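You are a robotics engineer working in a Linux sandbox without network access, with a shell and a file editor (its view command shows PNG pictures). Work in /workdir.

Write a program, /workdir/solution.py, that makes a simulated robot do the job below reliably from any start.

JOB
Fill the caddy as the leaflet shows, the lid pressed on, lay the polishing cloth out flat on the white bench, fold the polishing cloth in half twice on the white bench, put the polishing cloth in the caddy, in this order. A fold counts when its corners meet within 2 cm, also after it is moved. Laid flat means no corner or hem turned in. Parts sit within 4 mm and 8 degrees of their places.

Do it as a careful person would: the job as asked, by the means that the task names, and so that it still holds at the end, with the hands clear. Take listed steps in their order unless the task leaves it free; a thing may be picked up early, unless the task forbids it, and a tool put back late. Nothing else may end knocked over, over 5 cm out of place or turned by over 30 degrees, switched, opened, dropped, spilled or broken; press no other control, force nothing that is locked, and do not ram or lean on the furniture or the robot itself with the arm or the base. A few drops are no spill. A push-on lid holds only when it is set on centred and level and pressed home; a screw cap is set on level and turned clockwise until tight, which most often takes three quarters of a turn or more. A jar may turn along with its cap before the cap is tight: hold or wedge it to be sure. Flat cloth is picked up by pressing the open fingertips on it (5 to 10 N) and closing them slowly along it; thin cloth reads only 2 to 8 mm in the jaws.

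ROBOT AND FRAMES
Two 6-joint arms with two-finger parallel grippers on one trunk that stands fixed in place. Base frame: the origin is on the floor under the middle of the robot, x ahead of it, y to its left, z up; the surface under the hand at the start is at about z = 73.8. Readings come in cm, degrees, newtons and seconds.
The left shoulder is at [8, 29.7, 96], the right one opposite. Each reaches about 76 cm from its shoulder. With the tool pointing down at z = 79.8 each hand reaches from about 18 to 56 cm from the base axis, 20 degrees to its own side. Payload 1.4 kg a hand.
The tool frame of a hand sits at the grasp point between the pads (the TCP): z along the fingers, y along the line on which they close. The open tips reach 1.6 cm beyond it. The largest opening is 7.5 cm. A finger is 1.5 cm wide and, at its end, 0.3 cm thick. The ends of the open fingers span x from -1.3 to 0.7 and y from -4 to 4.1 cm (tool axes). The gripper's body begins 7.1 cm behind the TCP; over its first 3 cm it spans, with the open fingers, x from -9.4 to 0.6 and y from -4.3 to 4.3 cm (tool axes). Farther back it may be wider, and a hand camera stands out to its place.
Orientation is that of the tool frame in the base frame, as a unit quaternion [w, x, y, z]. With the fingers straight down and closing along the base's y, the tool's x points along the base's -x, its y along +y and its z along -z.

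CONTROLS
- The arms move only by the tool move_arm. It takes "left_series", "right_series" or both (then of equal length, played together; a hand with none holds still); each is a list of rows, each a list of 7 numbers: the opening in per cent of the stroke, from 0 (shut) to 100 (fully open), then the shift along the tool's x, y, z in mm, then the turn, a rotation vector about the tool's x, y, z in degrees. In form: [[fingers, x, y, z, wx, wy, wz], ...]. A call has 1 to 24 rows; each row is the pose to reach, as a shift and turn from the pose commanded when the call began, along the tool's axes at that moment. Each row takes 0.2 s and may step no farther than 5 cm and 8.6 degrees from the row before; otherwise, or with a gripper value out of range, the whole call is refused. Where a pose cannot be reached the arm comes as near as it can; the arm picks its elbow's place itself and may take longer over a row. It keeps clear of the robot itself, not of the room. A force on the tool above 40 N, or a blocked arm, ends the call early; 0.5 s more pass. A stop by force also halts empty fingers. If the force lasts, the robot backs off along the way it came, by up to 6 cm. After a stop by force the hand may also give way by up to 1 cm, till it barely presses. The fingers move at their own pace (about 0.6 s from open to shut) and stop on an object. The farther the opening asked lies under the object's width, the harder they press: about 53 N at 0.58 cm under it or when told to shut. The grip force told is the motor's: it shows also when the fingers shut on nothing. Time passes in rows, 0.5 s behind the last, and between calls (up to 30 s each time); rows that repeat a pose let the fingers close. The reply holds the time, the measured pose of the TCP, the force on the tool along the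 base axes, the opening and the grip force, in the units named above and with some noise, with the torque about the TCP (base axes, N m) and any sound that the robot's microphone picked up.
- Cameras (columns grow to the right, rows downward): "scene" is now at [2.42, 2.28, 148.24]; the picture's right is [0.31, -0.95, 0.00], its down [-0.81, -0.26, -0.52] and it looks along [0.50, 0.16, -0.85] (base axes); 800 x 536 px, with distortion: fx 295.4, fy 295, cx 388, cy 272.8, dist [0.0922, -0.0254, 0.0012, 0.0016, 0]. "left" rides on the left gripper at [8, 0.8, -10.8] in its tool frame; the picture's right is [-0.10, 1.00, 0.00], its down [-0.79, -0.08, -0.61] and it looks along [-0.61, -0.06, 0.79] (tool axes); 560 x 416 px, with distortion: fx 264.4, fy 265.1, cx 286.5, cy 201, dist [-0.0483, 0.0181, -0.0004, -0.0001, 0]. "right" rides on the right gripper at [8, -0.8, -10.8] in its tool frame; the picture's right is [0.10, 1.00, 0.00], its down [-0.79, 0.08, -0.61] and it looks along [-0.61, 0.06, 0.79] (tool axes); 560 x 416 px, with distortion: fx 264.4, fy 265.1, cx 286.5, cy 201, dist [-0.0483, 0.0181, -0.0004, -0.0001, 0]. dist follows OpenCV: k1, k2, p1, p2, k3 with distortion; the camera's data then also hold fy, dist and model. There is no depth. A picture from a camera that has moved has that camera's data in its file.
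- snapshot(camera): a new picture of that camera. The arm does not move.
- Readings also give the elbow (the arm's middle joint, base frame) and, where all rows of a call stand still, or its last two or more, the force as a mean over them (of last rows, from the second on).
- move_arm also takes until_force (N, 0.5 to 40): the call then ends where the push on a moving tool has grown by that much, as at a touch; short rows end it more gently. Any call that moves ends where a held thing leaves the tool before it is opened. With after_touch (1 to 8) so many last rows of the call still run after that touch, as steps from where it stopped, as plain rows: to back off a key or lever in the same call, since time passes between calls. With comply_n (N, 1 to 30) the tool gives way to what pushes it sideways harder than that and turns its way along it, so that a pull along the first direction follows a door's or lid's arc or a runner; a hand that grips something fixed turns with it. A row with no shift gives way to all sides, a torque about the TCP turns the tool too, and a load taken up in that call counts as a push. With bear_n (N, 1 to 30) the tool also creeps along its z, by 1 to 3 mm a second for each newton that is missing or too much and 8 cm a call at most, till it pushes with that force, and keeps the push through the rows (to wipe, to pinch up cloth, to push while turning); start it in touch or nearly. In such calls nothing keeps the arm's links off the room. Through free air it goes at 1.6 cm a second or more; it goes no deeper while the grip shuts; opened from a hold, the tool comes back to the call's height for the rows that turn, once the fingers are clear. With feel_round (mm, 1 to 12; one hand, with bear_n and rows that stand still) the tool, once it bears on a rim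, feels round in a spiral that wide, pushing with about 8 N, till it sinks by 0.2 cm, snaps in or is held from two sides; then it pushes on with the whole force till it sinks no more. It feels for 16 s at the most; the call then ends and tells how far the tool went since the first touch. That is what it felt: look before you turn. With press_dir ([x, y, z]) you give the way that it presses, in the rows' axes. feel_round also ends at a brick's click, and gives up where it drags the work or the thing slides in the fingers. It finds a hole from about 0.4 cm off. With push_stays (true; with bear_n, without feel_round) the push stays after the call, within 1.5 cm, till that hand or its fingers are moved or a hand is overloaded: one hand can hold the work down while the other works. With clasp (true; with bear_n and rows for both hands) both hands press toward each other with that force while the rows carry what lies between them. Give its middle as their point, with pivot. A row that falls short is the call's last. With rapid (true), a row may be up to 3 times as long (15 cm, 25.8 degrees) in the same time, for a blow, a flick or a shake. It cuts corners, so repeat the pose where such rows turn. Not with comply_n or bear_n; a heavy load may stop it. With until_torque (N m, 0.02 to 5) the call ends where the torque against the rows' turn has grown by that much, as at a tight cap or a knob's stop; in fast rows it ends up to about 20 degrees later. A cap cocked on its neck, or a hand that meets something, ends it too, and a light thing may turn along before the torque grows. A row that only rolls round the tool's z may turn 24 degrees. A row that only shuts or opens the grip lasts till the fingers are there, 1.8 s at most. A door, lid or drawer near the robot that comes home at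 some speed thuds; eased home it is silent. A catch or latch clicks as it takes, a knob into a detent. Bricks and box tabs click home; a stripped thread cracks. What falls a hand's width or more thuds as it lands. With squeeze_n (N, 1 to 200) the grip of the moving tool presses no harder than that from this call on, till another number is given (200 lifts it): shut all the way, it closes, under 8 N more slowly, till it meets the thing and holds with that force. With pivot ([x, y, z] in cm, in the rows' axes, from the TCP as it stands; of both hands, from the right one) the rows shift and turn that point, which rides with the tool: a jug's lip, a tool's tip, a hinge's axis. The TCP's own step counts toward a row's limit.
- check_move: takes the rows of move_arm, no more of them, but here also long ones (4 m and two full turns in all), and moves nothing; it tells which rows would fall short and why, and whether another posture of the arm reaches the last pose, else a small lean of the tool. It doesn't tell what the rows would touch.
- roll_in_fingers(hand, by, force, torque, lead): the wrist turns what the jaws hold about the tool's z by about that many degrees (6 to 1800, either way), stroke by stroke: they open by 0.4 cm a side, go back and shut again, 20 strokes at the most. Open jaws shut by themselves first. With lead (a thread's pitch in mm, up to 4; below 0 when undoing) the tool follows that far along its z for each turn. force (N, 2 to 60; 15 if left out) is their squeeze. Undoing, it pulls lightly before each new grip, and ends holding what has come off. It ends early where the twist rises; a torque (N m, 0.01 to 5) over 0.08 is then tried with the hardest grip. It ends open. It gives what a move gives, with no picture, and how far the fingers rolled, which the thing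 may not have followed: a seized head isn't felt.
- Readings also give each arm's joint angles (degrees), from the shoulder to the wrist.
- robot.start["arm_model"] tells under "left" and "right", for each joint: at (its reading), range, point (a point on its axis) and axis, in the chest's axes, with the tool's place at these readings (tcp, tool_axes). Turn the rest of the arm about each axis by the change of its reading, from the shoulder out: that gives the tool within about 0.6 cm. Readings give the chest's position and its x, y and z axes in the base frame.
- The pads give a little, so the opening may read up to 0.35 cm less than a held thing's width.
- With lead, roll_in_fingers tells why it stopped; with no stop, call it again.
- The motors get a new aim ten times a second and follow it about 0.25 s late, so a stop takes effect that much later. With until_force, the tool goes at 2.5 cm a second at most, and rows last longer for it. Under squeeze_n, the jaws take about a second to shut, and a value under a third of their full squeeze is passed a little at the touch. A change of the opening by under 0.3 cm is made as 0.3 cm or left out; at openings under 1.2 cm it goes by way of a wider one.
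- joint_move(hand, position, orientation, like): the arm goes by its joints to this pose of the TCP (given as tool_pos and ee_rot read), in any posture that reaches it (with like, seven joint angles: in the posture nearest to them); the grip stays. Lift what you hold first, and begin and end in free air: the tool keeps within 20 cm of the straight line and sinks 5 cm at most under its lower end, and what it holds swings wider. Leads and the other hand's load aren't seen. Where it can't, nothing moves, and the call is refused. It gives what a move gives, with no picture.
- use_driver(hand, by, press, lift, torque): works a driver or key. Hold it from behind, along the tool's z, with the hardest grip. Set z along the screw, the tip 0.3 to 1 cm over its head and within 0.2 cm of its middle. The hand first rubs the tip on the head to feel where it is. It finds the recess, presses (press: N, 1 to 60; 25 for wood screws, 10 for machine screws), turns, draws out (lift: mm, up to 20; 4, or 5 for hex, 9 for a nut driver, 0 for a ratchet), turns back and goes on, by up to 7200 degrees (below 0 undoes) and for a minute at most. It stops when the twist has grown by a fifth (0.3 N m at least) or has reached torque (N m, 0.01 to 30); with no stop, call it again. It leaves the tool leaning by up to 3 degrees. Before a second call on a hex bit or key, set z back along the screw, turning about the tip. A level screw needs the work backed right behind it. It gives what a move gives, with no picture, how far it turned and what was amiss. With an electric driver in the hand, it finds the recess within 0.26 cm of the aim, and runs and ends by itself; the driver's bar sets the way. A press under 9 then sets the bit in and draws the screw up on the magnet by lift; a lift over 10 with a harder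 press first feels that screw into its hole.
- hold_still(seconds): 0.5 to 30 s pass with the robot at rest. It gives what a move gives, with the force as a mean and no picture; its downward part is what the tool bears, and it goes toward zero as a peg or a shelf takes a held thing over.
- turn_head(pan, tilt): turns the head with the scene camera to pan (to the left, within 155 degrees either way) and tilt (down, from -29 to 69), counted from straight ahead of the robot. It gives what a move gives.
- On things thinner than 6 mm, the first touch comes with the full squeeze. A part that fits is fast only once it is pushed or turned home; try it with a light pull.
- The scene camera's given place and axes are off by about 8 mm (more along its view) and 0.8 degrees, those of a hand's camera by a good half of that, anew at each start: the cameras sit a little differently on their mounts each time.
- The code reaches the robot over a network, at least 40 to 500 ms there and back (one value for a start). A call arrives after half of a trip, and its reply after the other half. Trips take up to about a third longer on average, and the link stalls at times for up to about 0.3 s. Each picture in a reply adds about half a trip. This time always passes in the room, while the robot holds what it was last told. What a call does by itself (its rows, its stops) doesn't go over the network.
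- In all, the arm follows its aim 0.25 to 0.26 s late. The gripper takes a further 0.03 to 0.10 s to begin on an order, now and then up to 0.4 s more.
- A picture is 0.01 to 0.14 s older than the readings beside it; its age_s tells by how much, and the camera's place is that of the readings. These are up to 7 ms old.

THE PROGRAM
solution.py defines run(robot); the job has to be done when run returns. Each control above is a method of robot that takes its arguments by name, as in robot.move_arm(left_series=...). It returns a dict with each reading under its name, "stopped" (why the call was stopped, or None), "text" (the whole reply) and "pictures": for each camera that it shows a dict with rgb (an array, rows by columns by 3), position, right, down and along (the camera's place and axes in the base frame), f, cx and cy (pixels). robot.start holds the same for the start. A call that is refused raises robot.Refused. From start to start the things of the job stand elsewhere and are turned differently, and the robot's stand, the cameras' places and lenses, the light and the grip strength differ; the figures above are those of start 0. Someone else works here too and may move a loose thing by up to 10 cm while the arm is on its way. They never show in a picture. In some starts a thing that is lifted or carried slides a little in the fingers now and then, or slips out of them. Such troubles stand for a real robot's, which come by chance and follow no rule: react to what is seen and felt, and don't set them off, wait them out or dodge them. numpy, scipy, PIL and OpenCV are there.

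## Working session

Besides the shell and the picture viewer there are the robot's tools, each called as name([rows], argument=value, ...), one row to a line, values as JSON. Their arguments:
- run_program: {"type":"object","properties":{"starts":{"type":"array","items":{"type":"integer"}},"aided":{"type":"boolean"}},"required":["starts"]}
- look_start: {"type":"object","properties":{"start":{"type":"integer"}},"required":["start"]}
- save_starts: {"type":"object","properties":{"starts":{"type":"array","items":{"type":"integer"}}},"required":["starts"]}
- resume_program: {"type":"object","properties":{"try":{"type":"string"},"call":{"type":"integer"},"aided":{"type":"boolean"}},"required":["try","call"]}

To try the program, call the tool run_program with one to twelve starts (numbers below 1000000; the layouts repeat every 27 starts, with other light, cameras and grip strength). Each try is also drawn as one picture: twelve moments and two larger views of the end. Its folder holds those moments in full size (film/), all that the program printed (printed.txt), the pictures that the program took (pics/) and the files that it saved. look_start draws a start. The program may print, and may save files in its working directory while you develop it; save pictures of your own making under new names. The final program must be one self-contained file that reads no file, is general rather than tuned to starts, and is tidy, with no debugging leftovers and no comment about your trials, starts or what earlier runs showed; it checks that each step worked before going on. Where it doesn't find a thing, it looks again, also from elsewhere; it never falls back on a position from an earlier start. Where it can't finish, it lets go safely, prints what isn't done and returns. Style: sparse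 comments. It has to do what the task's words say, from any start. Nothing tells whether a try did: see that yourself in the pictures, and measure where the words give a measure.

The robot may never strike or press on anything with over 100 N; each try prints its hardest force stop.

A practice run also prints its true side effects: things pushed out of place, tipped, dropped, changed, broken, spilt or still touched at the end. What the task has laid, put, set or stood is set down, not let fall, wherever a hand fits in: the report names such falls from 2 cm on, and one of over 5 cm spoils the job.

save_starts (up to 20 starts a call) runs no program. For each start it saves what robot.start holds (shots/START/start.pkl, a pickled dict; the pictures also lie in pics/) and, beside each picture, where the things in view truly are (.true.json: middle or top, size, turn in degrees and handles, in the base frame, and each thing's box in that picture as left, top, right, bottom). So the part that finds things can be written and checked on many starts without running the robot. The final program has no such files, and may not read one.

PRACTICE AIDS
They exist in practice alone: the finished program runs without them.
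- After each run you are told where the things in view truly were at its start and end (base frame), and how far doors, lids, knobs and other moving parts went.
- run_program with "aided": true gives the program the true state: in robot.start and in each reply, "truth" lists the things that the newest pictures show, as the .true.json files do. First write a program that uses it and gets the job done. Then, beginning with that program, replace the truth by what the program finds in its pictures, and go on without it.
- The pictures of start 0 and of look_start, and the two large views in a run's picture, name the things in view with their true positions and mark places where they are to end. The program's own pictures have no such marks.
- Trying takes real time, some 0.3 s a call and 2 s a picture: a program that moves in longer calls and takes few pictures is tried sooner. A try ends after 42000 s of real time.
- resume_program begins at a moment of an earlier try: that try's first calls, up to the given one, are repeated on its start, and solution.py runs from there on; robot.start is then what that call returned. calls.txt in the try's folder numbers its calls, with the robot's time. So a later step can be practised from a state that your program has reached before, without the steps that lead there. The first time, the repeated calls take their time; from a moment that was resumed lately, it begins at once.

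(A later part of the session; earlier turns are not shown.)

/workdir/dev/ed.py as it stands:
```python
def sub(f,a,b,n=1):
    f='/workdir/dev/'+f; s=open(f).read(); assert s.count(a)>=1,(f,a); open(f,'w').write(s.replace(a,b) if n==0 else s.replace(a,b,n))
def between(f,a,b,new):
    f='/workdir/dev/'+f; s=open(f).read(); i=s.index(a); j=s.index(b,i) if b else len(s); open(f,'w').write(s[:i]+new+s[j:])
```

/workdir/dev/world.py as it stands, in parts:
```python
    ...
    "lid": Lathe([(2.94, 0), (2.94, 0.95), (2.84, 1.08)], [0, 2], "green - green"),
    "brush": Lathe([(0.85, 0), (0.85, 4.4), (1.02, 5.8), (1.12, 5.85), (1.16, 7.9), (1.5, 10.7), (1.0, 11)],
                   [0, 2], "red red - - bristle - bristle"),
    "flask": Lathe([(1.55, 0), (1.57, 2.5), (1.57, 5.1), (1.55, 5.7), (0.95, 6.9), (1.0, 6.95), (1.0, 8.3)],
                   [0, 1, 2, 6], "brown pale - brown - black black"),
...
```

```bash
cd /workdir/dev; cat cloth.py
```

```text
# ---------------------------------------------------------------- laying out and folding

TURNED_IN = 1.4
MEET = 1.8
PATIENCE = 4200
HANG = {1: 46.0, 2: 37.0}
Pinch = namedtuple("Pinch", "aside short low bank bite force half lift thick")
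TIP = Pinch(aside=1.0, short=1.5, low=1.4, bank=0, bite=2.9, force=5, half=1.1, lift=0.6, thick=9)
HEM = Pinch(aside=3.3, short=1.0, low=1.9, bank=BANK, bite=3.0, force=6.5, half=1.4, lift=0.5, thick=0.55)
SINGLE = Sweep(start=11.8, end=2.8, aside=2.8, bite=1.8, bank=36, short=1.35, low=2.1, thickness=0.1, dislike=(0.8, 0, 2.5))
RAISED = SINGLE._replace(start=9.5, dislike=(0.3, 0, 0.7))
DOUBLE = Sweep(start=11.5, end=3.2, aside=3.2, bite=2.1, bank=42, short=2.0, low=2.3, thickness=0.245, dislike=(0.3, 0, 1.8), width=FOLDED)
STACK = DOUBLE._replace(end=2.5, aside=0.0, bite=2.5, bank=45, short=4.7, low=3.0, thickness=0.425, dislike=(3, 0, 1.8), pointed=True)
SKEW = 1.5
ARC = ((16, 8), (10.5, 7.7), (5.5, 5), (1.8, 1.7), (0, 0))
SWING = ((90, 1.6), (75, 1.8), (60, 1.8), (45, 1.8), (30, 1.7), (15, 1.2), (0, 0))
RAISE = ((-0.5, 0, 45), (1, 6, 25), (5, 15, 0), (5, 26, 0))
TRAIL = ((18, 26, 0), (18.7, 16, 0), (11.5, 12, 10), (4, 5.5, 30), (0, 0, 45))


class Misfold(Trouble):
    """The cloth has to be laid out and folded anew."""


def first_fold(grip, corner, mate, tow, skew=0.0):
    """Up and back, which tows the far hem into reach, and then over onto that hem.

    A slight skew leaves the lower layer the length that it needs to go round the second crease."""
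    lift = [grip.holding(corner, *step) for step in ((1.2, 5, 22), (10.4 - tow, 14, 15))]
    mate = mate.swung(skew, mate.at(CLOTH_SIDE / 2, CLOTH_SIDE / 2))
    return lift + [grip.holding(mate, back, rise, 3) for back, rise in ARC]


def second_fold(grip, corner, mate):
    """The loose corners go low round the middle of the loose hems, so that the first crease is never bent on edge."""
    far = grip.aside > FOLDED / 2
    mate = mate.shifted(mate.along * (-0.4 if far else 0.3) + mate.inward * 0.4)
    pivot, way_round = mate.at(FOLDED * far, FOLDED), mate.spin * (-1 if far else 1)
    lifted = grip.holding(corner, 0.3, 0.6, grip.bank)
    swing = [grip.holding(mate.swung(way_round * angle, pivot), 0.3 * rise, rise, 40) for angle, rise in SWING]
    return [lifted, moved((lifted + swing[0]) / 2, UP * 2.5)] + swing


def stowing(grip, corner, place):
    """The folded cloth is hung up by its four corners and trailed into the tray."""
    return [grip.holding(corner, *step) for step in RAISE] + [grip.holding(place, *step) for step in TRAIL]


class Folder(Pincher):
    def __init__(self, robot):
        super().__init__(robot)
        self.released, self.sides, self.fumbled, self.stale, self.onward = [], [], [], 0, UP
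        self.site, self.things, self.untidy, self.dice = None, np.zeros(0), np.inf, np.random.default_rng(0)

    # Seeing

    def overview(self):
        view = self.look()
        for name in ("caddy", "stand"):
            if name not in self.world.on or self.observe(view, name, 0.6) < 0.35:
                self.track(view, name)
        return view

    def see_cloth(self, stowed=False):
        """The cloth's outline on the bench or in the tray, from the head."""
        if self.state["clock"] > 1.3 * PATIENCE:
            raise Trouble("the cloth wasn't folded in a fair time")
        zone = self.bench @ pose(p=[-12, 0, CADDY_FLOOR + 0.7 if stowed else 0.1])
        watch = (self.world.place("caddy") @ pose(p=TRAY_MIDDLE), (12, 12)) if stowed else (zone @ pose(p=[0, 16, 0]), (22, 30))
        self.park(watch=plane_grid(*watch, 4).reshape(-1, 3))
        pan, tilt = self.state["head pan, tilt"]
        for turn in (0, 15, -15):
            if turn:
                self.read(self.robot.turn_head(pan=pan + turn, tilt=tilt))
            view = self.overview()
            outline = Outline(view, zone, (27, 49), view.clear)
            if outline.area > 30:
                self.heap = heap_points(view, self.bench, True)
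                dbg("cloth", self, outline, self.sides)
                return outline
        raise Trouble("the cloth wasn't found")

    def close_look(self, hand, point):
        view = self.look(hand)
        for name in ("caddy", "stand"):
            if name in self.world.on and self.in_sight(view, name) > 0.7:
                self.observe(view, name, 0.65)
        outline = Outline(view, pose(self.bench[:3, :3], self.grounded(point) + UP * 0.15), (20, 20), ~self.cover(view, "bench"))
        dbg("close", self, view, outline)
        return outline

    def grounded(self, point):
        return np.r_[point[:2], self.world.level]

    def past_tray(self, points):
        """How far points lie outside the caddy's tray."""
        return np.abs(apply(inv(self.world.place("caddy")), points) - TRAY_MIDDLE)[..., :2].max(-1) - TRAY_HALF

    def crowding(self, points):
        """How badly cloth at these points would lie."""
        inside = apply(inv(self.bench), points)[:, 0].min() + BENCH_HALF[0]
        return (max(0, 4.5 - self.distance(points + UP, ["cloth"]).min()) / 1.5) ** 2 + max(0, 2.5 - inside) ** 2

    def find_site(self):
        """Where to lay the cloth so that it can be folded, even if it comes to lie a little off; x is the way from the robot."""
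        def rough(T):
            total = self.crowding(apply(T, square)) + (heading(T[:3, 0]) / 70) ** 2
            for hand in HANDS:
                corners = apply(T, np.array([[-1, SIDE[hand], 0], [1, SIDE[hand], 0]]) * 13.5)
                far = norm((corners - arm_root(hand)) * LEVEL)
                wall = BENCH_HALF[1] - apply(inv(self.bench), corners)[:, 1]
                total += (np.maximum([(far - 50) / 9, (far - 66) / 1.5, (28 - far) / 4, (16 - wall) / 5], 0) ** 2).sum()
            return total

        def misses(T):
            total = 0
            for hand, corner in zip(HANDS, square_hems(T, CLOTH_SIDE)[3]):
                grips = self.grips_on(SINGLE._replace(hand=hand), corner, lambda grip: [grip.holding(corner, 1, 9, 20)])
                total += min([12] + [cost for cost, *_ in grips])
            return total

        square = plane_grid(pose(), [CLOTH_SIDE / 2] * 2, CLOTH_SIDE / 10).reshape(-1, 3)
        spots = plane_grid(pose(p=[-11, 19, 0]), (8, 12), 2).reshape(-1, 3)
        sites = [self.bench @ pose(rot_z(turn), spot) for spot in spots for turn in range(-30, 111, 10)]
        best = (np.inf,)
        for cost, site in sorted(zip(map(rough, sites), sites), key=by_score)[:200]:
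            for share, shift, turn in ((0.5, 0, 0), (0.3, -2.5, -6), (0.3, -2.5, 6), (0.2, 3, 0)):
                cost += share * misses(site @ pose(rot_z(turn), [shift, -turn / 3, 0])) if cost < best[0] else 0
            cost += min(self.plan_first(square_hems(site, CLOTH_SIDE))[0] / 2, 25) if cost + 1 < best[0] else 1
            best = min(best, (cost, site), key=by_score)
        dbg("site", self, *best)
        return best[1]

    # Laying out

    def take(self, stances, find, inward, grip):
        """Pinches the cloth where a close look shows it to be. Gives the stances used."""
        hands, used, deeper = list(stances), {}, 0.0
        for hand in hands:
            self.hover(hand, stances[hand], grip.bite + MARGIN)
        for _ in range(3):
            for hand in hands:
                used[hand] = find(hand, self.close_look(hand, stances[hand][:3]))
                if used[hand] is None:
                    raise Slip("the cloth wasn't where it had been seen")
            self.pinch({hand: moved(used[hand], inward * deeper) for hand in hands}, inward, grip)
            if not all(map(self.has_cloth, hands)):
                grip = grip._replace(force=grip.force + 2, half=0.7 * grip.half, lift=0.5 * grip.lift)
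                deeper += 0.6
            hands = [hand for hand in hands if not self.has_cloth(hand) or self.gap(hand) > grip.thick]
            for hand in hands:
                self.carry({hand: [moved(used[hand], UP * 0.8)]}, 1.0)
                self.jaws(hand, grip.bite + MARGIN)
                self.carry({hand: [drawn_back(used[hand])]})
            for hand in HANDS:
                self.sync(hand)
            if not hands:
                return used
        raise Slip("the cloth wasn't gripped")

    def take_tip(self, hand, stance, tip):
        def find(_, outline):
            point = outline.tip(tip.point, tip.inward)
            if point is not None:
                return moved(stance, (point - tip.point) * LEVEL)
            return stance if outline.share(stance[:3] + BALL) > 0.3 or self.past_tray(tip.point) < 2 else None

        stance = banked(stance, 4 * left_of(toward(stance[3])) @ tip.inward)
        self.take({hand: stance}, find, tip.inward, TIP)

    def take_hem(self, ways, corners):
        def find(hand, outline):
            found = outline.corner(corners[hand])
            dbg("corner", self, outline, corners[hand], found)
            return found and gone_along(ways[hand][0], corners[hand], found)

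        self.take({hand: way[0] for hand, way in ways.items()}, find, corners["left"].inward, HEM)

    def tip_stances(self, tips):
        """For pinching tips of the cloth. Two hands close across the line between them."""
        between, stances = np.mean([tip.point for tip in tips.values()], 0), {}
        for hand, tip in tips.items():
            along = unit(between - tip.point) if len(tips) == 2 else tip.inward
            bite = tip.inward * 0.8 + along * 0.9 if tip.square > 0.3 and len(tips) == 2 else tip.inward * 1.7
            point = self.grounded(tip.point + bite)
            stances[hand] = stance_at(point + UP * CADDY_FLOOR * (self.past_tray(point) < 0), heading(along))
        return stances

    def lift_ways(self, starts, middle):
        """Ways from these stances up to over the site, and down again there."""
        between = np.mean([start[:3] for start in starts.values()], 0)
        turn = wrap(heading(self.site[:3, 1]) - heading(starts["left"][:3] - between)) if len(starts) == 2 else 0.0
        stages = ((between, 0, 0), (0.5 * (between + middle), 20, 0.3),
                  (self.site[:3, 3], HANG[len(starts)], 1), (self.site[:3, 3], 1, 1))
        return {hand: [stance_at(self.grounded(at) + UP * height + rot_z(share * turn) @ (start[:3] - between), start[3] + share * turn)
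                       for at, height, share in stages] for hand, start in starts.items()}

    def hem_ways(self, outline, corners):
        """For lifting the cloth by a hem, clear of any corner that is turned in."""
        starts = {}
        for hand, corner in corners.items():
            point = corner.at(max(HEM.aside, 1.4 * outline.lack(corner) + 2.2), (HEM.bite - MARGIN) / 2)
            starts[hand] = stance_at(self.grounded(point), heading(corner.along), bank=4 * corner.spin)
        return self.choose(self.lift_ways(starts, outline.points.mean(0)), 24, flip=0.5)

    def best_hold(self, outline, luck):
        """What to lift the cloth by: best of all a straight, smooth hem, else tips."""
        tips = [tip for tip in outline.vertices() if apply(inv(self.bench), tip.point + tip.inward * 1.9)[0] > 0.5 - BENCH_HALF[0]]
        worth, middle = {}, outline.points.mean(0)
        for tip in tips:
            before = [square for point, square in self.released if norm((point - tip.point) * LEVEL) < 7]
            tip.square = max([tip.square] + [0.6 * square for square in before])
            worth[tip] = min(tip.square, 0.6) - (0.3 + 0.4 * self.stale) * bool(before) + luck()
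        holds = [(worth[tip] - 0.6, {hand: tip}) for tip in tips for hand in HANDS]
        for a, b in itertools.permutations(tips, 2):
            span, bulge = norm(a.point - b.point) / CLOTH_SIDE, outline.bulge(a, b)
            hem = min(span, 1) * (0.5 + min(max(a.square, b.square), 0.6)) / (1 + (bulge / 1.5) ** 2)
            if span > 0.4:
                holds.append((worth[a] + worth[b] + (hem if span < 1.07 else -1.0), {"left": a, "right": b}))
        hems = outline.hems() if outline.area > 0.7 * CLOTH_SIDE ** 2 and self.stale % 3 < 2 else []
        for a, b in hems:
            lacks = outline.lack(a), outline.lack(b)
            if 0.92 < norm(a.point - b.point) / CLOTH_SIDE < 1.07 and outline.stray(a, b) < 1.0 and max(lacks) < 3.6:
                value = 4.2 - outline.ruffle(a, b) / min(outline.ruffle(*ends) for ends in hems) - 0.12 * sum(lacks) + luck()
                holds += [(value, dict(zip(HANDS, ends))) for ends in ((a, b), (b, a))]
        best = (-np.inf, None, None)
        for value, hold in sorted(holds, key=lambda entry: -entry[0]):
            if value > best[0]:
                if isinstance(hold.get("left"), Corner):
                    cost, ways = self.hem_ways(outline, hold)
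                else:
                    cost, ways = self.choose(self.lift_ways(self.tip_stances(hold), middle), 80, flip=0.5)
                dbg("hold", self, value, cost, hold)
                if value - 0.25 * cost > best[0]:
                    best = (value - 0.25 * cost, hold, ways)
        if best[1] is None:
            raise Trouble("no hand reaches the cloth")
        return best[1:]

    def span(self):
        return norm(self.stance["left"][:3] - self.stance["right"][:3])

    def stretch(self):
        """Moves the hands apart till the cloth holds them back."""
        def spans():
            return self.span(), norm(self.tips("left") - self.tips("right"))

        def widen(by):
            self.carry({hand: [moved(self.stance[hand], self.site[:3, 1] * SIDE[hand] * by / 2)] for hand in HANDS})

        asked, got = spans()
        while asked - got < 1.7 and got < 41 and all(map(self.has_cloth, HANDS)):
            widen(1.6)
            asked, got = spans()
        dbg("stretch", self, asked, got)
        widen(got + 0.7 - asked)

    def plan_trail(self, turns, runs, half, grip, ending):
        """The best way to lower the hanging cloth while drawing it along, so that it trails out flat.

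        Gives the ways, which go on as the ending says, and the corner that will lie behind each hand."""
        hands = [hand for hand in HANDS if self.has_cloth(hand)]
        across, trials = self.site[:3, 1], []
        drop = HANG[len(hands)] - 10
        for turn, aside, run, drag in itertools.product(turns, (0, 3, -3, 6, -6), runs, (12, 8, 4)):
            way = rot_z(turn) @ self.site[:3, 0]
            middle = self.site[:3, 3] + way * run + across * aside
            strip = plane_grid(pose(rot_z(heading(way)), middle), half, 1)
            cost = self.crowding(strip.reshape(-1, 3)) + max(0, 2 - self.distance(strip[0] - way * drag + UP, ["cloth"]).min())
            cost += (aside / 4) ** 2 + (3 * run / np.ptp(runs)) ** 2 - 2 * abs(way @ across) - drag / 2
            trials.append((cost, way, middle - way * half[0], drag))
        best = (np.inf,)
        for cost, way, hem, drag in sorted(trials, key=by_score):
            if cost + 3 < best[0]:
                ways, corners = {}, {}
< truncated lines 278-487 >
...grip, corner, lambda grip: second_fold(grip, corner, mate)):
                cost += 12 * (corner.inward @ onward < -0.5)
                if cost + 0.3 < best[0]:
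                    extra, pin = self.plan_pin(OTHER[hand], corner.at(FOLDED / 2, 17), corner, balls)
                    best = min(best, (cost + extra, grip, corner, mate, pin), key=by_score)
        return best

    def tray_corners(self, spin):
        caddy = self.world.place("caddy")
        middle = pose(caddy[:3, :3], self.grounded(apply(caddy, TRAY_MIDDLE)))
        return [corner for corner in sum(square_hems(middle, FOLDED), ()) if corner.spin == spin]

    def plan_stow(self, loose):
        """Gives (cost, grip, corner, which of the tray's corners it goes to, the other hand's stance)."""
        best = (np.inf,)
        for corner, hand in itertools.product((loose, loose.turned()), HANDS):
            for cost, grip, balls in self.grips_on(STACK._replace(hand=hand), corner):
                if cost + 0.3 < best[0]:
                    extra, pin = self.plan_pin(OTHER[hand], corner.at(FOLDED / 2, 12), corner, balls)
                    for index, place in enumerate(self.tray_corners(corner.spin) if cost + extra < best[0] else []):
                        strain = self.strain(hand, stowing(grip, corner, place), 0)[0]
                        best = min(best, (cost + extra + strain, grip, corner, index, pin), key=by_score)
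        return best

    def plan_shove(self, loose):
        """How to push and turn the folded cloth so that it can be stowed. Gives (cost, ways, turn)."""
        start, trials = self.grounded(loose.at(FOLDED / 2, FOLDED / 2)), []
        root = min(map(arm_root, HANDS), key=lambda root: norm(root - self.world.place("caddy")[:3, 3]))
        rim = np.array([toward(angle) for angle in range(0, 360, 20)]) * 0.65 * FOLDED
        for spot, hand, extra in itertools.product(plane_grid(pose(p=start), (12, 12), 4).reshape(-1, 3), HANDS, (0, 25, -25, 50, -50)):
            turn = wrap(heading(spot - root) + extra - heading(loose.diagonal))
            ahead = heading((start + spot) / 2 - arm_root(hand))
            for tilt in (0, 15, 30):
                way = np.linspace(stance_at(start, ahead - turn / 2, tilt), stance_at(spot, ahead + turn / 2, tilt), 5)
                if not any(self.reach(hand, stance)[1] for stance in way[[0, -1]]):
                    cost = self.crowding(spot + rim) + norm(spot - start) / 15 + abs(turn) / 90 + (abs(extra) + tilt) / 50
                    trials.append((cost + max(0, norm((spot - root) * LEVEL) - 54) / 3, hand, way, turn))
                    break
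        best = (np.inf,)
        for count, (cost, hand, way, turn) in enumerate(sorted(trials, key=by_score)[:80]):
            if cost + count / 5 < best[0] and self.strain(hand, way, 1)[0] < 3:
                stows = [self.plan_stow(loose.swung(turn + error, start).shifted(way[-1, :3] - start))[0] for error in (-8, 8)]
                best = min(best, (cost + min(stows) + min(np.ptp(np.minimum(stows, 99)), 6) / 2, {hand: way}, turn), key=by_score)
        return best

    # Folding and stowing

    def find_corner(self, grip, corner):
        outline = self.close_look(grip.hand, corner.point)
        found = outline.corner(corner, grip.width)
        dbg("corner", self, outline, corner, found)
        return found

    def take_layers(self, grip, corner):
        """Sweeps a hem till all its layers are in the jaws. Gives the corner as it was seen."""
        hand = grip.hand
        for bank, press, least in ((15, 3.5, 0.8), (10, 4.5, 0.5), (22, 3, 0), (18, 2, 0)):
            found = self.find_corner(grip, corner)
            if not found or norm(found.point - corner.point) > 6.5:
                raise Slip("the cloth wasn't where it had been seen")
            corner = found
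            self.sweep(grip, corner, bank, press / (2 if grip.pointed else 1), least)
            if self.has_cloth(hand) and grip.thickness < self.gap(hand) < grip.thickness + 0.4:
                return corner
            self.carry({hand: [moved(self.stance[hand], UP)]})
            self.let_go([hand], -corner.inward)
            self.sync(hand)
            self.carry({hand: [drawn_back(grip.watching(corner))]})
            if grip.pointed and self.leeway() < 0.25:
                raise Misfold("the cloth's layers may have been pushed apart")
        self.fumbled = [hand]
        raise Blocked("the cloth's hem wasn't gripped")

    def take_pinned(self, grip, corner, pin):
        other = OTHER[grip.hand]
        self.make_way({grip.hand: [grip.watching(corner)]})
        self.hover(grip.hand, grip.watching(corner), WIDE)
        self.hover(other, pin, WIDE)
        self.touch(other, pin, 4)
        try:
            return self.take_layers(grip, corner)
        finally:
            self.carry({other: [moved(pin, UP * 6 + corner.inward * 3)]})

    def take_both(self, holds, pin):
        """The first hand takes its corner and lifts it, which raises the hem for the second."""
        first, second = map(list, holds)
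        first[1] = self.take_pinned(*first[:2], pin)
        self.lead({first[0].hand: [first[0].holding(first[1], 0, 1, first[0].bank), first[0].holding(first[1], 1.2, 5, 22)]})
        for hand in HANDS:
            self.sync(hand)
        self.carry({second[0].hand: [drawn_back(second[0].watching(second[1]))]}, free=True)
        second[1] = self.take_layers(*second[:2])
        return first, second

    def lead(self, ways, step=1.2):
        self.carry({hand: [self.eased(hand, stance) for stance in way] for hand, way in ways.items()}, step, free=True)
        if not all(map(self.has_cloth, ways)):
            raise Slip("the cloth has slipped")

    def close_fold(self, hands, mate):
        self.lead({hand: [self.stance[hand]] for hand in hands})
        dbg("tell", self, "down", hands[0], mate)
        self.let_go(hands, -mate.inward, 6.5 - max(0, self.stance[hands[0]][5] * mate.spin) / 20)
        dbg("tell", self, "off", hands[0], mate)
        self.sides.append(-mate.inward)

    def fold_once(self, outline):
        cost, *plan = self.plan_first(outline.hems())
        dbg("fold", self, cost, plan)
        if np.isinf(cost):
            raise Blocked("the cloth lies badly for folding")
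        holds, pin, tow, self.onward = plan
        skew = SKEW * np.sign(left_of(holds[0][1].inward) @ self.onward)
        holds = self.take_both(holds, pin)
        span = self.span()
        for stage in (slice(1), slice(1, 4), slice(4, 5), slice(5, 6), slice(6, 7)):
            if stage.stop > 4:
                holds = [(grip, corner, self.find_corner(grip, mate) or mate) for grip, corner, mate in holds]
            ways = {hold[0].hand: np.array(first_fold(*hold, tow, skew)[stage]) for hold in holds}
            between = ways["left"][:, :3] - ways["right"][:, :3]
            for hand, way in ways.items():
                way[:, :3] += SIDE[hand] * (unit(between) * span - between) / 2
            self.lead(ways)
            for hand in HANDS:
                self.sync(hand)
        self.close_fold(list(ways), holds[0][2])

    def corners_apart(self, loose):
        """How far the folded cloth's four corners lie apart, by a look along each of their hems."""
        widths = []
        for corner, order in ((loose, 1), (loose.turned(), -1)):
            eyes = [(cost + height / 6, corner.at(run, -0.5, height))
                    for (run, cost), height in itertools.product(((-11, 0), (-6, 0.7), (8, 3), (16, 3.5)), (17, 21))]
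            hand = self.vantage(HANDS, eyes, corner.at(1, 1))
            if hand:
                view = self.look(hand)
                view.clear &= ~self.cover(view, "caddy")
                seen = stagger(view, corner)
                dbg("apart", self, corner, seen)
                widths += [seen[::order]] if seen else []
        return norm(np.max(widths + [(0.5, 0.5)], 0)) + 0.2 * (len(widths) < 2)

    def lay_over(self, grip, corner, mate):
        """Swings the held hem onto its mate, while the other hand watches how their loose corners meet."""
        hand, other, way = grip.hand, OTHER[grip.hand], second_fold(grip, corner, mate)
        loose = Corner(mate.at(FOLDED, 0), -mate.along, mate.inward) if grip.aside > FOLDED / 2 else mate
        self.lead({hand: way[:1]})
        self.sync(hand)
        dbg("tell", self, "lift", hand, corner)
        eyes = [(far / 12 + abs(aside) / 5 + height / 8 - 4, loose.at(aside, -far, height))
                for far, height, aside in itertools.product((28, 34, 40), (12, 15, 18, 21), (0, 3, -3, 6, -6))]
        passing = [self.reach(hand, stance)[0] for stance in way + [withdrawn(way[-1], -mate.inward)]]
        watched = self.vantage([other], eyes, loose.at(2, 1, 1), 3.5, passing)
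        if not watched:
            self.make_way({hand: way})
        self.lead({hand: way[1:]}, 1.0)
        shift = np.zeros(2)
        for gain in (1, 0.6):
            view = watched and self.look(other)
            miss = view and shortfall(view, loose, self.tips(hand), ~self.cover(view, "bench"))
            dbg("side", self, watched, hand, loose, miss)
            if miss is None:
                miss = np.array([0.5 * (not shift.any()), -shift[1]])
            shift = shift * [1, 0] - miss * [gain, 1]
            self.lead({hand: [moved(way[-1], shift @ [loose.along, loose.inward])]}, 0.5)
            if abs(miss[0]) < 0.7:
                break

    def fold_again(self, outline):
        cost, *plan = self.plan_second(outline.hems(), self.sides[0], self.onward)
        dbg("fold", self, cost, plan)
        if cost > 9 and self.slide_strip(outline, cost):
            return
        if cost > 30:
            raise Blocked("the cloth lies badly for folding")
        grip, corner, mate, pin = plan
        self.make_way({grip.hand: [grip.watching(mate)]})
        self.hover(grip.hand, grip.watching(mate), WIDE)
        mate = self.find_corner(grip, mate)
        if not mate:
            raise Slip("the cloth wasn't where it had been seen")
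        self.lay_over(grip, self.take_pinned(grip, corner, pin), mate)
        self.close_fold([grip.hand], mate)

    def leeway(self):
        """Grows with the time spent."""
        spent = self.state["clock"] / PATIENCE
        return 0.4 * spent ** 2 if spent < 1 else np.inf

    def stow(self, outline):
        """Takes the folded cloth a step toward the tray while its corners meet. Gives whether it lies well there."""
        loose = max(outline.hem(self.sides[0]), key=lambda corner: corner.point @ self.sides[1])
        self.sides[:] = -loose.inward, -loose.along
        if self.past_tray(outline.points).min() < 0:
            raise Misfold("the cloth has fallen onto the caddy")
        cost, *plan = self.plan_stow(loose)
        dbg("fold", self, cost, plan)
        if cost > 5:
            better, *shove = self.plan_shove(loose)
            dbg("lay", self, better, shove and shove[0])
            if better + 1 < cost:
                ways, turn = shove
                self.shove(ways)
                self.sides[:] = [rot_z(turn) @ side for side in self.sides]
                return False
        if np.isinf(cost):
            raise Blocked("the folded cloth can't be brought to the caddy")
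        if self.corners_apart(loose) > MEET + self.leeway() + 0.2:
            raise Misfold("the cloth's corners don't meet")
        grip, corner, index, pin = plan
        corner = self.take_pinned(grip, corner, pin)
        for stage in (slice(1), slice(1, len(RAISE))):
            way = stowing(grip, corner, self.tray_corners(corner.spin)[index])
            self.lead({grip.hand: way[stage]})
            self.sync(grip.hand)
            dbg("tell", self, "lift", grip.hand, corner)
            self.make_way({grip.hand: way})
        self.overview()
        place = self.tray_corners(corner.spin)[index]
        ways = {grip.hand: stowing(grip, corner, place)[len(RAISE):]}
        self.settle(ways)
        self.lead(ways, 1.0)
        dbg("tell", self, "down", grip.hand, place)
        self.let_go([grip.hand], -place.diagonal)
        dbg("tell", self, "off", grip.hand, place)
        outline = self.see_cloth(stowed=True)
        loose = min((corner for corner, _ in outline.hems()), key=lambda corner: norm(corner.point - place.point))
        self.untidy = self.corners_apart(loose.shifted(-0.7 * UP)) if self.past_tray(outline.points).max() < 1.3 else np.inf
        if self.untidy > MEET + self.leeway():
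            raise Misfold("the cloth doesn't lie neatly in the caddy")
        return True

    def put_down(self):
        """After a mishap: lowers what the hands hold of the cloth onto the bench."""
        hands = [hand for hand in HANDS if self.has_cloth(hand)]
        if hands:
            self.carry({hand: [np.r_[self.grounded(self.stance[hand]) + UP * 1.5, self.stance[hand][3:]]] for hand in hands})
            self.let_go(hands, np.zeros(3))

    def lay_flat(self, outline, anew):
        """Lifts and lays the cloth till it lies flat with no corner or hem turned in. Gives its outline."""
        things = np.array([self.world.place(name)[:2, 3] for name in self.world.riders(None)])
        if things.shape != self.things.shape or np.abs(things - self.things).max() > 1:
            self.site, self.things = self.find_site(), things
        area = 0.0
        for lays in range(30):
            try:
                if outline.flaw([]) < 1 + 0.03 * lays and (lays or not anew):
                    outline = self.tidy(outline)
                    if outline.flaw([]) < 1.2 + 0.03 * lays and all(outline.lack(corner) < TURNED_IN for corner, _ in outline.hems()):
                        return outline
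                self.stale, area = (self.stale + 1) * (abs(outline.area - area) < 40), outline.area
                self.spread(outline, lambda: self.dice.normal(0, 0.03 + 0.06 * self.stale))
            except Slip as slip:
                dbg("slip", self, slip)
                self.put_down()
            outline = self.see_cloth()
        raise Trouble("the cloth doesn't lie flat")

    def pack_cloth(self):
        """Takes the cloth on, step by step, from whatever state it is seen in."""
        sides, stuck = self.sides, 0
        while True:
            outline, astray = self.see_cloth(), stuck > 3
            while sides and (astray or outline.flaw(sides) > 2.4):
                sides.pop()
            try:
                if not sides:
                    self.fold_once(self.lay_flat(outline, astray))
                elif len(sides) == 1:
                    self.fold_again(outline)
                elif self.stow(outline):
                    return
                stuck = 0
            except Misfold as misfold:
                dbg("slip", self, misfold)
                sides.clear()
            except Slip as slip:
                dbg("slip", self, slip)
                stuck = stuck % 4 + 1 + isinstance(slip, Blocked)
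                self.put_down()
```

```bash
cd /workdir/dev; python - <<'E'
from ed import *
sub('world.py','[(0.85, 0), (0.85, 4.4), (1.02, 5.8), (1.12, 5.85), (1.16, 7.9), (1.5, 10.7), (1.0, 11)]','[(0.85, 0), (0.86, 4.3), (1.1, 5.75), (1.17, 5.8), (1.19, 7.7), (1.46, 10.7), (1.0, 11)]')
sub('world.py','[(1.55, 0), (1.57, 2.5), (1.57, 5.1), (1.55, 5.7), (0.95, 6.9), (1.0, 6.95), (1.0, 8.3)]','[(1.55, 0), (1.6, 2.5), (1.6, 5.05), (1.6, 5.65), (0.95, 6.9), (1.02, 6.95), (1.02, 8.3)]')
E
grep -n "^LEVEL\|^UP\b\|^UP =\|^BALL" *.py | head; python build.py job opt nocloth; for s in 255 256 257; do ./lg 138 $s 0 9999 | grep -i "brush" | head -3; done; sed -n 278,487p cloth.py
```

```text
body.py:18:BALL = unit([[a, b, c] for a in (-1, 0, 1) for b in (-1, 0, 1) for c in (-1, 0, 1) if a or b or c])
kin.py:14:UP = np.array([0.0, 0.0, 1.0])
outline.py:7:LEVEL = np.array([1.0, 1.0, 0.0])
t1.py:9:BALL=unit(np.array([[a,b,c] for a in(-1,0,1) for b in(-1,0,1) for c in(-1,0,1) if a or b or c]))
3370 lines
7 5s track None brush 0.89 [64.54 6.33 74.63] False
7 5s obs None brush 0.95 err [-1.35 -0.67 0.33]
11 16s obs left brush 0.94 err [-1.04 -0.56 0.31]
8 9s track None brush 0.59 [30.51 -4.2 75.46] False
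8 9s obs None brush 0.80 err [-0.64 0.11 1.47]
10 18s obs left brush 0.68 err [-0.68 0.14 1.04]
7 7s track None brush 0.92 [ 64.79 -12.94 73.36] False
7 7s obs None brush 0.97 err [ 0.11 0.86 -0.34]
9 19s obs left brush 0.89 err [ 0.12 0.66 -0.28]
                for hand in hands:
                    out = across * SIDE[hand] * (len(hands) - 1)
                    corners[hand] = Corner(hem + out * half[1], -out, way)
                    azimuth, tilt = self.stance[hand][3:5]
                    azimuth += wrap(heading(way) + 90 - azimuth, 180)
                    ways[hand] = [stance_at(corners[hand].at(grip.aside, x, drop + z), azimuth, tilt) for x, z in ((-drag, 2), (4, -2.7))]
                    ways[hand] += ending(corners[hand], azimuth)
                strain, ways = self.choose(ways, 24 if grip.bank else 80, pinching=False)
                best = min(best, (cost + strain, ways, corners), key=by_score)
        if np.isinf(best[0]):
            raise Slip("there is no way to lay the cloth")
        dbg("lay", self, *best[:2])
        return best[1:]

    def settle(self, ways):
        """Goes to the start of the ways and lets the hanging cloth swing out."""
        self.carry({hand: way[:1] for hand, way in ways.items()}, 1.2, free=True)
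        self.read(self.robot.hold_still(seconds=2.5))

    def onto(self, corner, grip, azimuth, course):
        """The way on which a held hem comes down onto a corner, with the fingers pointing ever more toward the cloth."""
        azimuth += wrap(heading(corner.inward) + 90 - azimuth, 180)
        bank = grip.bank * np.sign(left_of(toward(azimuth)) @ corner.inward)
        return [stance_at(corner.at(grip.aside, grip.short + back, grip.low + z), azimuth, bank=bank * share) for back, z, share in course]

    def lay(self, hands, turns, grip):
        def ending(corner, azimuth):
            return self.onto(Corner(corner.at(0, length), corner.along, -corner.inward), grip, azimuth, ((6, 3.5, 0.7), (0, 0, 1)))

        length = HANG[len(hands)] - 7
        width = self.span() + 2 * grip.aside if len(hands) == 2 else 12.0
        ways, corners = self.plan_trail(turns, range(-6, 9, 3), (length / 2, width / 2), grip, ending)
        self.settle(ways)
        self.carry({hand: way[1:] for hand, way in ways.items()})
        self.let_go(hands, corners[hands[0]].inward)
        return {hand: way[-1, :3] for hand, way in ways.items()}

    def spread(self, outline, luck):
        """Lifts the cloth by one or two tips and lays it down again, more open and with its other side up."""
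        hold, ways = self.best_hold(outline, luck)
        by_hem = isinstance(hold.get("left"), Corner)
        squares = {hand: 0.6 if by_hem else tip.square for hand, tip in hold.items()}
        self.released = [(tip.point, 0.0) for tip in hold.values()]
        if by_hem:
            self.take_hem(ways, hold)
        for hand in [] if by_hem else sorted(hold, key=lambda hand: -squares[hand]):
            self.take_tip(hand, ways[hand][0], hold[hand])
        self.carry({hand: way[1:3] for hand, way in ways.items()})
        if len(hold) == 2:
            self.stretch()
        hands = [hand for hand in hold if self.has_cloth(hand)]
        if not hands:
            raise Slip("the cloth has slipped")
        self.park([hand for hand in hold if hand not in hands])
        if len(hands) == 2 and outline.area > 0.45 * CLOTH_SIDE ** 2:
            a, b = hold["left"].point, hold["right"].point
            behind = (outline.points.mean(0) - a) @ left_of(a - b) > 0
            ends = self.lay(hands, [180 * behind], HEM if by_hem else TIP)
        else:
            ends = self.lay(hands, range(0, 360, 180 if len(hands) == 2 else 30), TIP)
        self.released = [(ends[hand], squares[hand]) for hand in hands]

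    def skim(self, hand, stance, outward):
        """Opens the jaws on the cloth: one finger pins it, while the other skims outward over it."""
        self.touch(hand, stance, 6)
        self.play({hand: [(self.pushing(hand, self.reach(hand, moved(self.stance[hand], outward * 0.6 * gap))[0], -UP * 6), gap)
                          for gap in np.linspace(self.grip[hand], STROKE, 12)[1:]]})
        self.stance[hand] = moved(stance, outward * 0.6 * STROKE)
        self.carry({hand: [moved(self.stance[hand], UP * 4), drawn_back(stance)]})

    def smooth(self, corner, lack):
        """Looks closely at a corner and strokes it open if need be."""
        start = stance_at(self.grounded(corner.point + corner.diagonal * 5), heading(corner.diagonal) + 90)
        _, ways = min((self.choose({hand: [start]}, 28, flip=0.5) for hand in HANDS), key=by_score)
        dbg("lay", self, _, ways)
        if not ways:
            return
        (hand, (start,)), = ways.items()
        start[5] = -3 * np.sign(left_of(toward(start[3])) @ corner.diagonal)
        outward = np.sign(start[5]) * left_of(toward(start[3]))
        self.make_way(ways)
        self.hover(hand, start, 0.5)
        for run, aside in ((min(2.4 * lack + 2, 8.5), 0), (5, 0.5), (4.5, -0.5)) if lack > TURNED_IN else ((4.5, 0),):
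            outline = self.close_look(hand, corner.point)
            found = outline.corner(corner) or corner
            dbg("corner", self, outline, corner, found); dbg("lack", self, float(outline.lack(found)))
            if not 0.7 < outline.lack(found) < lack + 2:
                break
            start[:3] = self.grounded(found.at(0.7 + aside, 0.7 - aside) - outward * (run - 1))
            self.skim(hand, start, outward)
            self.jaws(hand, 0.5)

    def shove(self, ways):
        """Presses the open fingers on the cloth and slides it along."""
        self.make_way(ways)
        rows, pushes = {}, {}
        for hand, way in ways.items():
            self.hover(hand, way[0], STROKE)
        for hand, way in ways.items():
            self.touch(hand, way[0], 4)
            rise, run = UP * (self.tips(hand)[2] - way[0, 2]), way[-1, :3] - way[0, :3]
            rows[hand] = [(self.reach(hand, moved(stance, rise))[0], STROKE) for stance in np.linspace(way[0], way[-1], 36)]
            pushes[hand], self.stance[hand] = 3 * run / max(norm(run), 3) - 4 * UP, way[-1]
        self.follow(rows, False, pushes)
        dbg("shoved", self, [self.tips(hand) - way[-1, :3] for hand, way in ways.items()])
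        self.carry({hand: [drawn_back(way[-1])] for hand, way in ways.items()})

    def slide(self, start, goal, spots):
        """Slides the cloth to another pose, with the hands on a spot and its mirror image. Gives whether they could."""
        trials = [{hand: np.linspace(*[stance_at(self.grounded(apply(T, [x, y * SIDE[hand], 0])), heading(T[:3, 0])) for T in (start, goal)], 3)
                   for hand in HANDS} for x, y in spots]
        _, ways = min((self.choose(trial, 80, flip=2) for trial in trials), key=by_score)
        dbg("lay", self, _, ways); dbg("align", self, float(heading(start[:3, 0]) - heading(goal[:3, 0])), start[:2, 3] - goal[:2, 3])
        if ways:
            self.shove(ways)
        return bool(ways)

    def slide_to_site(self, outline):
        """Draws the spread cloth onto the site by its leading side, if it is easier to fold there. Gives its outline."""
        hems, site = outline.hems(), self.site
        if self.plan_first(hems)[0] < self.plan_first(square_hems(site, CLOTH_SIDE))[0] + 2.5:
            return outline
        turn = wrap(heading(hems[0][0].along) - heading(site[:3, 0]), 90)
        start = pose(rot_z(turn) @ site[:3, :3], outline.quad().mean(0))
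        lead = np.clip(4 * (inv(start) @ site)[0, 3], -9, 9)
        return self.see_cloth() if self.slide(start, site, [(lead, 9.5), (0.85 * lead, 8)]) else outline

    def slide_strip(self, outline, cost):
        """Slides the once folded cloth to where the second fold has most leeway. Gives whether it did."""
        def rate(T):
            return self.crowding(apply(T, rim)) + self.plan_second(hems_of(apply(T, quad)), T[:3, 0], self.onward)[0]

        start = pose(rot_z(heading(-outline.hem(self.sides[0])[0].inward)), outline.quad().mean(0))
        quad, rim = apply(inv(start), outline.quad()), apply(inv(start), outline.points[::8])
        moves = list(itertools.product((-3, 0, 3, 6), range(-9, 10, 3), (-12, 0, 12)))
        goals = [start @ pose(rot_z(turn), [x, y, 0]) for x, y, turn in moves]
        costs = np.minimum([rate(goal) for goal in goals], 30)
        best = np.argmin(costs + ndimage.uniform_filter(costs.reshape(4, 7, 3)).ravel() + norm(np.divide(moves, (5, 5, 12))))
        return costs[best] < min(cost, 30) - 4 and self.slide(start, goals[best], [(0, 9)])

    def tidy(self, outline):
        outline = self.slide_to_site(outline)
        blunt = [corner for corner, _ in outline.hems() if outline.lack(corner) > 0.45]
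        for corner in blunt:
            self.smooth(corner, outline.lack(corner))
        return self.see_cloth() if blunt else outline

    # Planning the folds

    def grips_on(self, grip, corner, onward=lambda grip: []):
        """The tilts at which a hand can sweep a hem and go on, as (cost, grip, the arm's balls on the way)."""
        for cost, tilt in zip(grip.dislike, (0, 12, 24)):
            grip = grip._replace(tilt=tilt)
            course = grip.course(corner)
            strain, balls = self.strain(grip.hand, course + onward(grip), len(course))
            if balls:
                yield cost + strain + max(0, 40 * self.wedging(grip, corner) - tilt) / 5, grip, balls

    def plan_pin(self, hand, point, corner, balls):
        """How a hand holds the cloth down while the other sweeps a hem. Gives (cost, stance)."""
        cost, ways = self.choose({hand: [stance_at(point + UP * 0.2, heading(-corner.inward), 24)]}, 80, flip=2, passing=balls[:6])
        return cost, ways and ways[hand][0]

    def plan_hem(self, holds, onward):
        """How the hands take a hem by its corners, one after the other. Gives (cost, the holds with their grips, the pin)."""
        def options(grip, hand, corner, *more):
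            return [(cost, (grip, corner, *more), balls)
                    for cost, grip, balls in self.grips_on(grip._replace(hand=hand), corner, lambda grip: onward(grip, corner, *more))]

        def pins(hand, corner, *_):
            for tilt in (12, 24, 36):
                stance = SINGLE._replace(hand=hand, tilt=tilt).stance(corner, 2, 6, 0, 0)
                cost, balls = self.strain(hand, [stance], 1)
                if balls:
                    yield cost + tilt / 100, stance, balls[0]

        best = (np.inf,)
        for first, second in (holds, holds[::-1]):
            firsts = options(SINGLE, *first)
            seconds = firsts and options(RAISED, *second)
            pinned = seconds and list(pins(*second))
            for a, b, pin in itertools.product(firsts, seconds, pinned):
                cost = a[0] + b[0] + pin[0] + 3 * (first[0] in self.fumbled)
                if cost < best[0]:
                    cost += self.clash(min(map(apart, a[2][:6] + a[2][6:7] * 6 + a[2][6:], [pin[2]] * 6 + b[2])))
                    best = min(best, (cost, [a[1], b[1]], pin[1]), key=by_score)
        return best

    def plan_first(self, hems):
        """Gives (cost, each hand's grip with its corner and that one's mate, the pin, how far to tow, the second fold's way)."""
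        best = (np.inf,)
        for pairs, tow in itertools.product(facing(hems), (16, 12, 8, 3)):
            holds = [(hand, corner, mate.shifted(mate.inward * (tow - 1))) for hand, (corner, mate) in zip(HANDS, pairs)]
            strip = np.array([holds[0][2].at(0, FOLDED), holds[1][2].at(0, FOLDED), holds[1][2].point, holds[0][2].point])
            cost = self.crowding(np.linspace(strip, np.roll(strip, 1, 0), 8).reshape(-1, 3))
            strain, *plan = self.plan_hem(holds, lambda *hold: first_fold(*hold, tow)) if cost + 1 < best[0] else [np.inf]
            if cost + strain + 0.5 < best[0]:
                later, *second = self.plan_second(hems_of(strip), pairs[0][0].inward)
                onward = second[1].inward if second else pairs[0][0].along
                best = min(best, (cost + strain + min(later, 30), *plan, tow, onward), key=by_score)
        return best

    def plan_second(self, hems, side, onward=UP):
        """Gives (cost, grip, corner, its mate, the other hand's stance)."""
        best = (np.inf,)
        for (corner, mate), hand in itertools.product(sum(facing(hems), []), HANDS):
            if abs(corner.along @ side) < 0.7:
                continue
            grip = DOUBLE._replace(hand=hand, aside=FOLDED - 3.6 if corner.along @ side > 0 else DOUBLE.aside)
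            for cost, grip, balls in self.grips_on(grip, corner, lambda grip: second_fold(grip, corner, mate)):
```

```bash
cd /workdir/dev; python - <<'E'
from ed import *
sub('outline.py','LEVEL = np.array([1.0, 1.0, 0.0])\n','')
sub('kin.py','UP = np.array([0.0, 0.0, 1.0])\n','UP = np.array([0.0, 0.0, 1.0])\nLEVEL = np.array([1.0, 1.0, 0.0])\n')
E
sed -n 1,12p outline.py; python build.py job opt nocloth
```

```text
# ---------------------------------------------------------------- the cloth's outline

CLOTH_SIDE = 29.7
FOLDED = 14.4


def left_of(v):
    return np.cross(UP, v)


3370 lines
```

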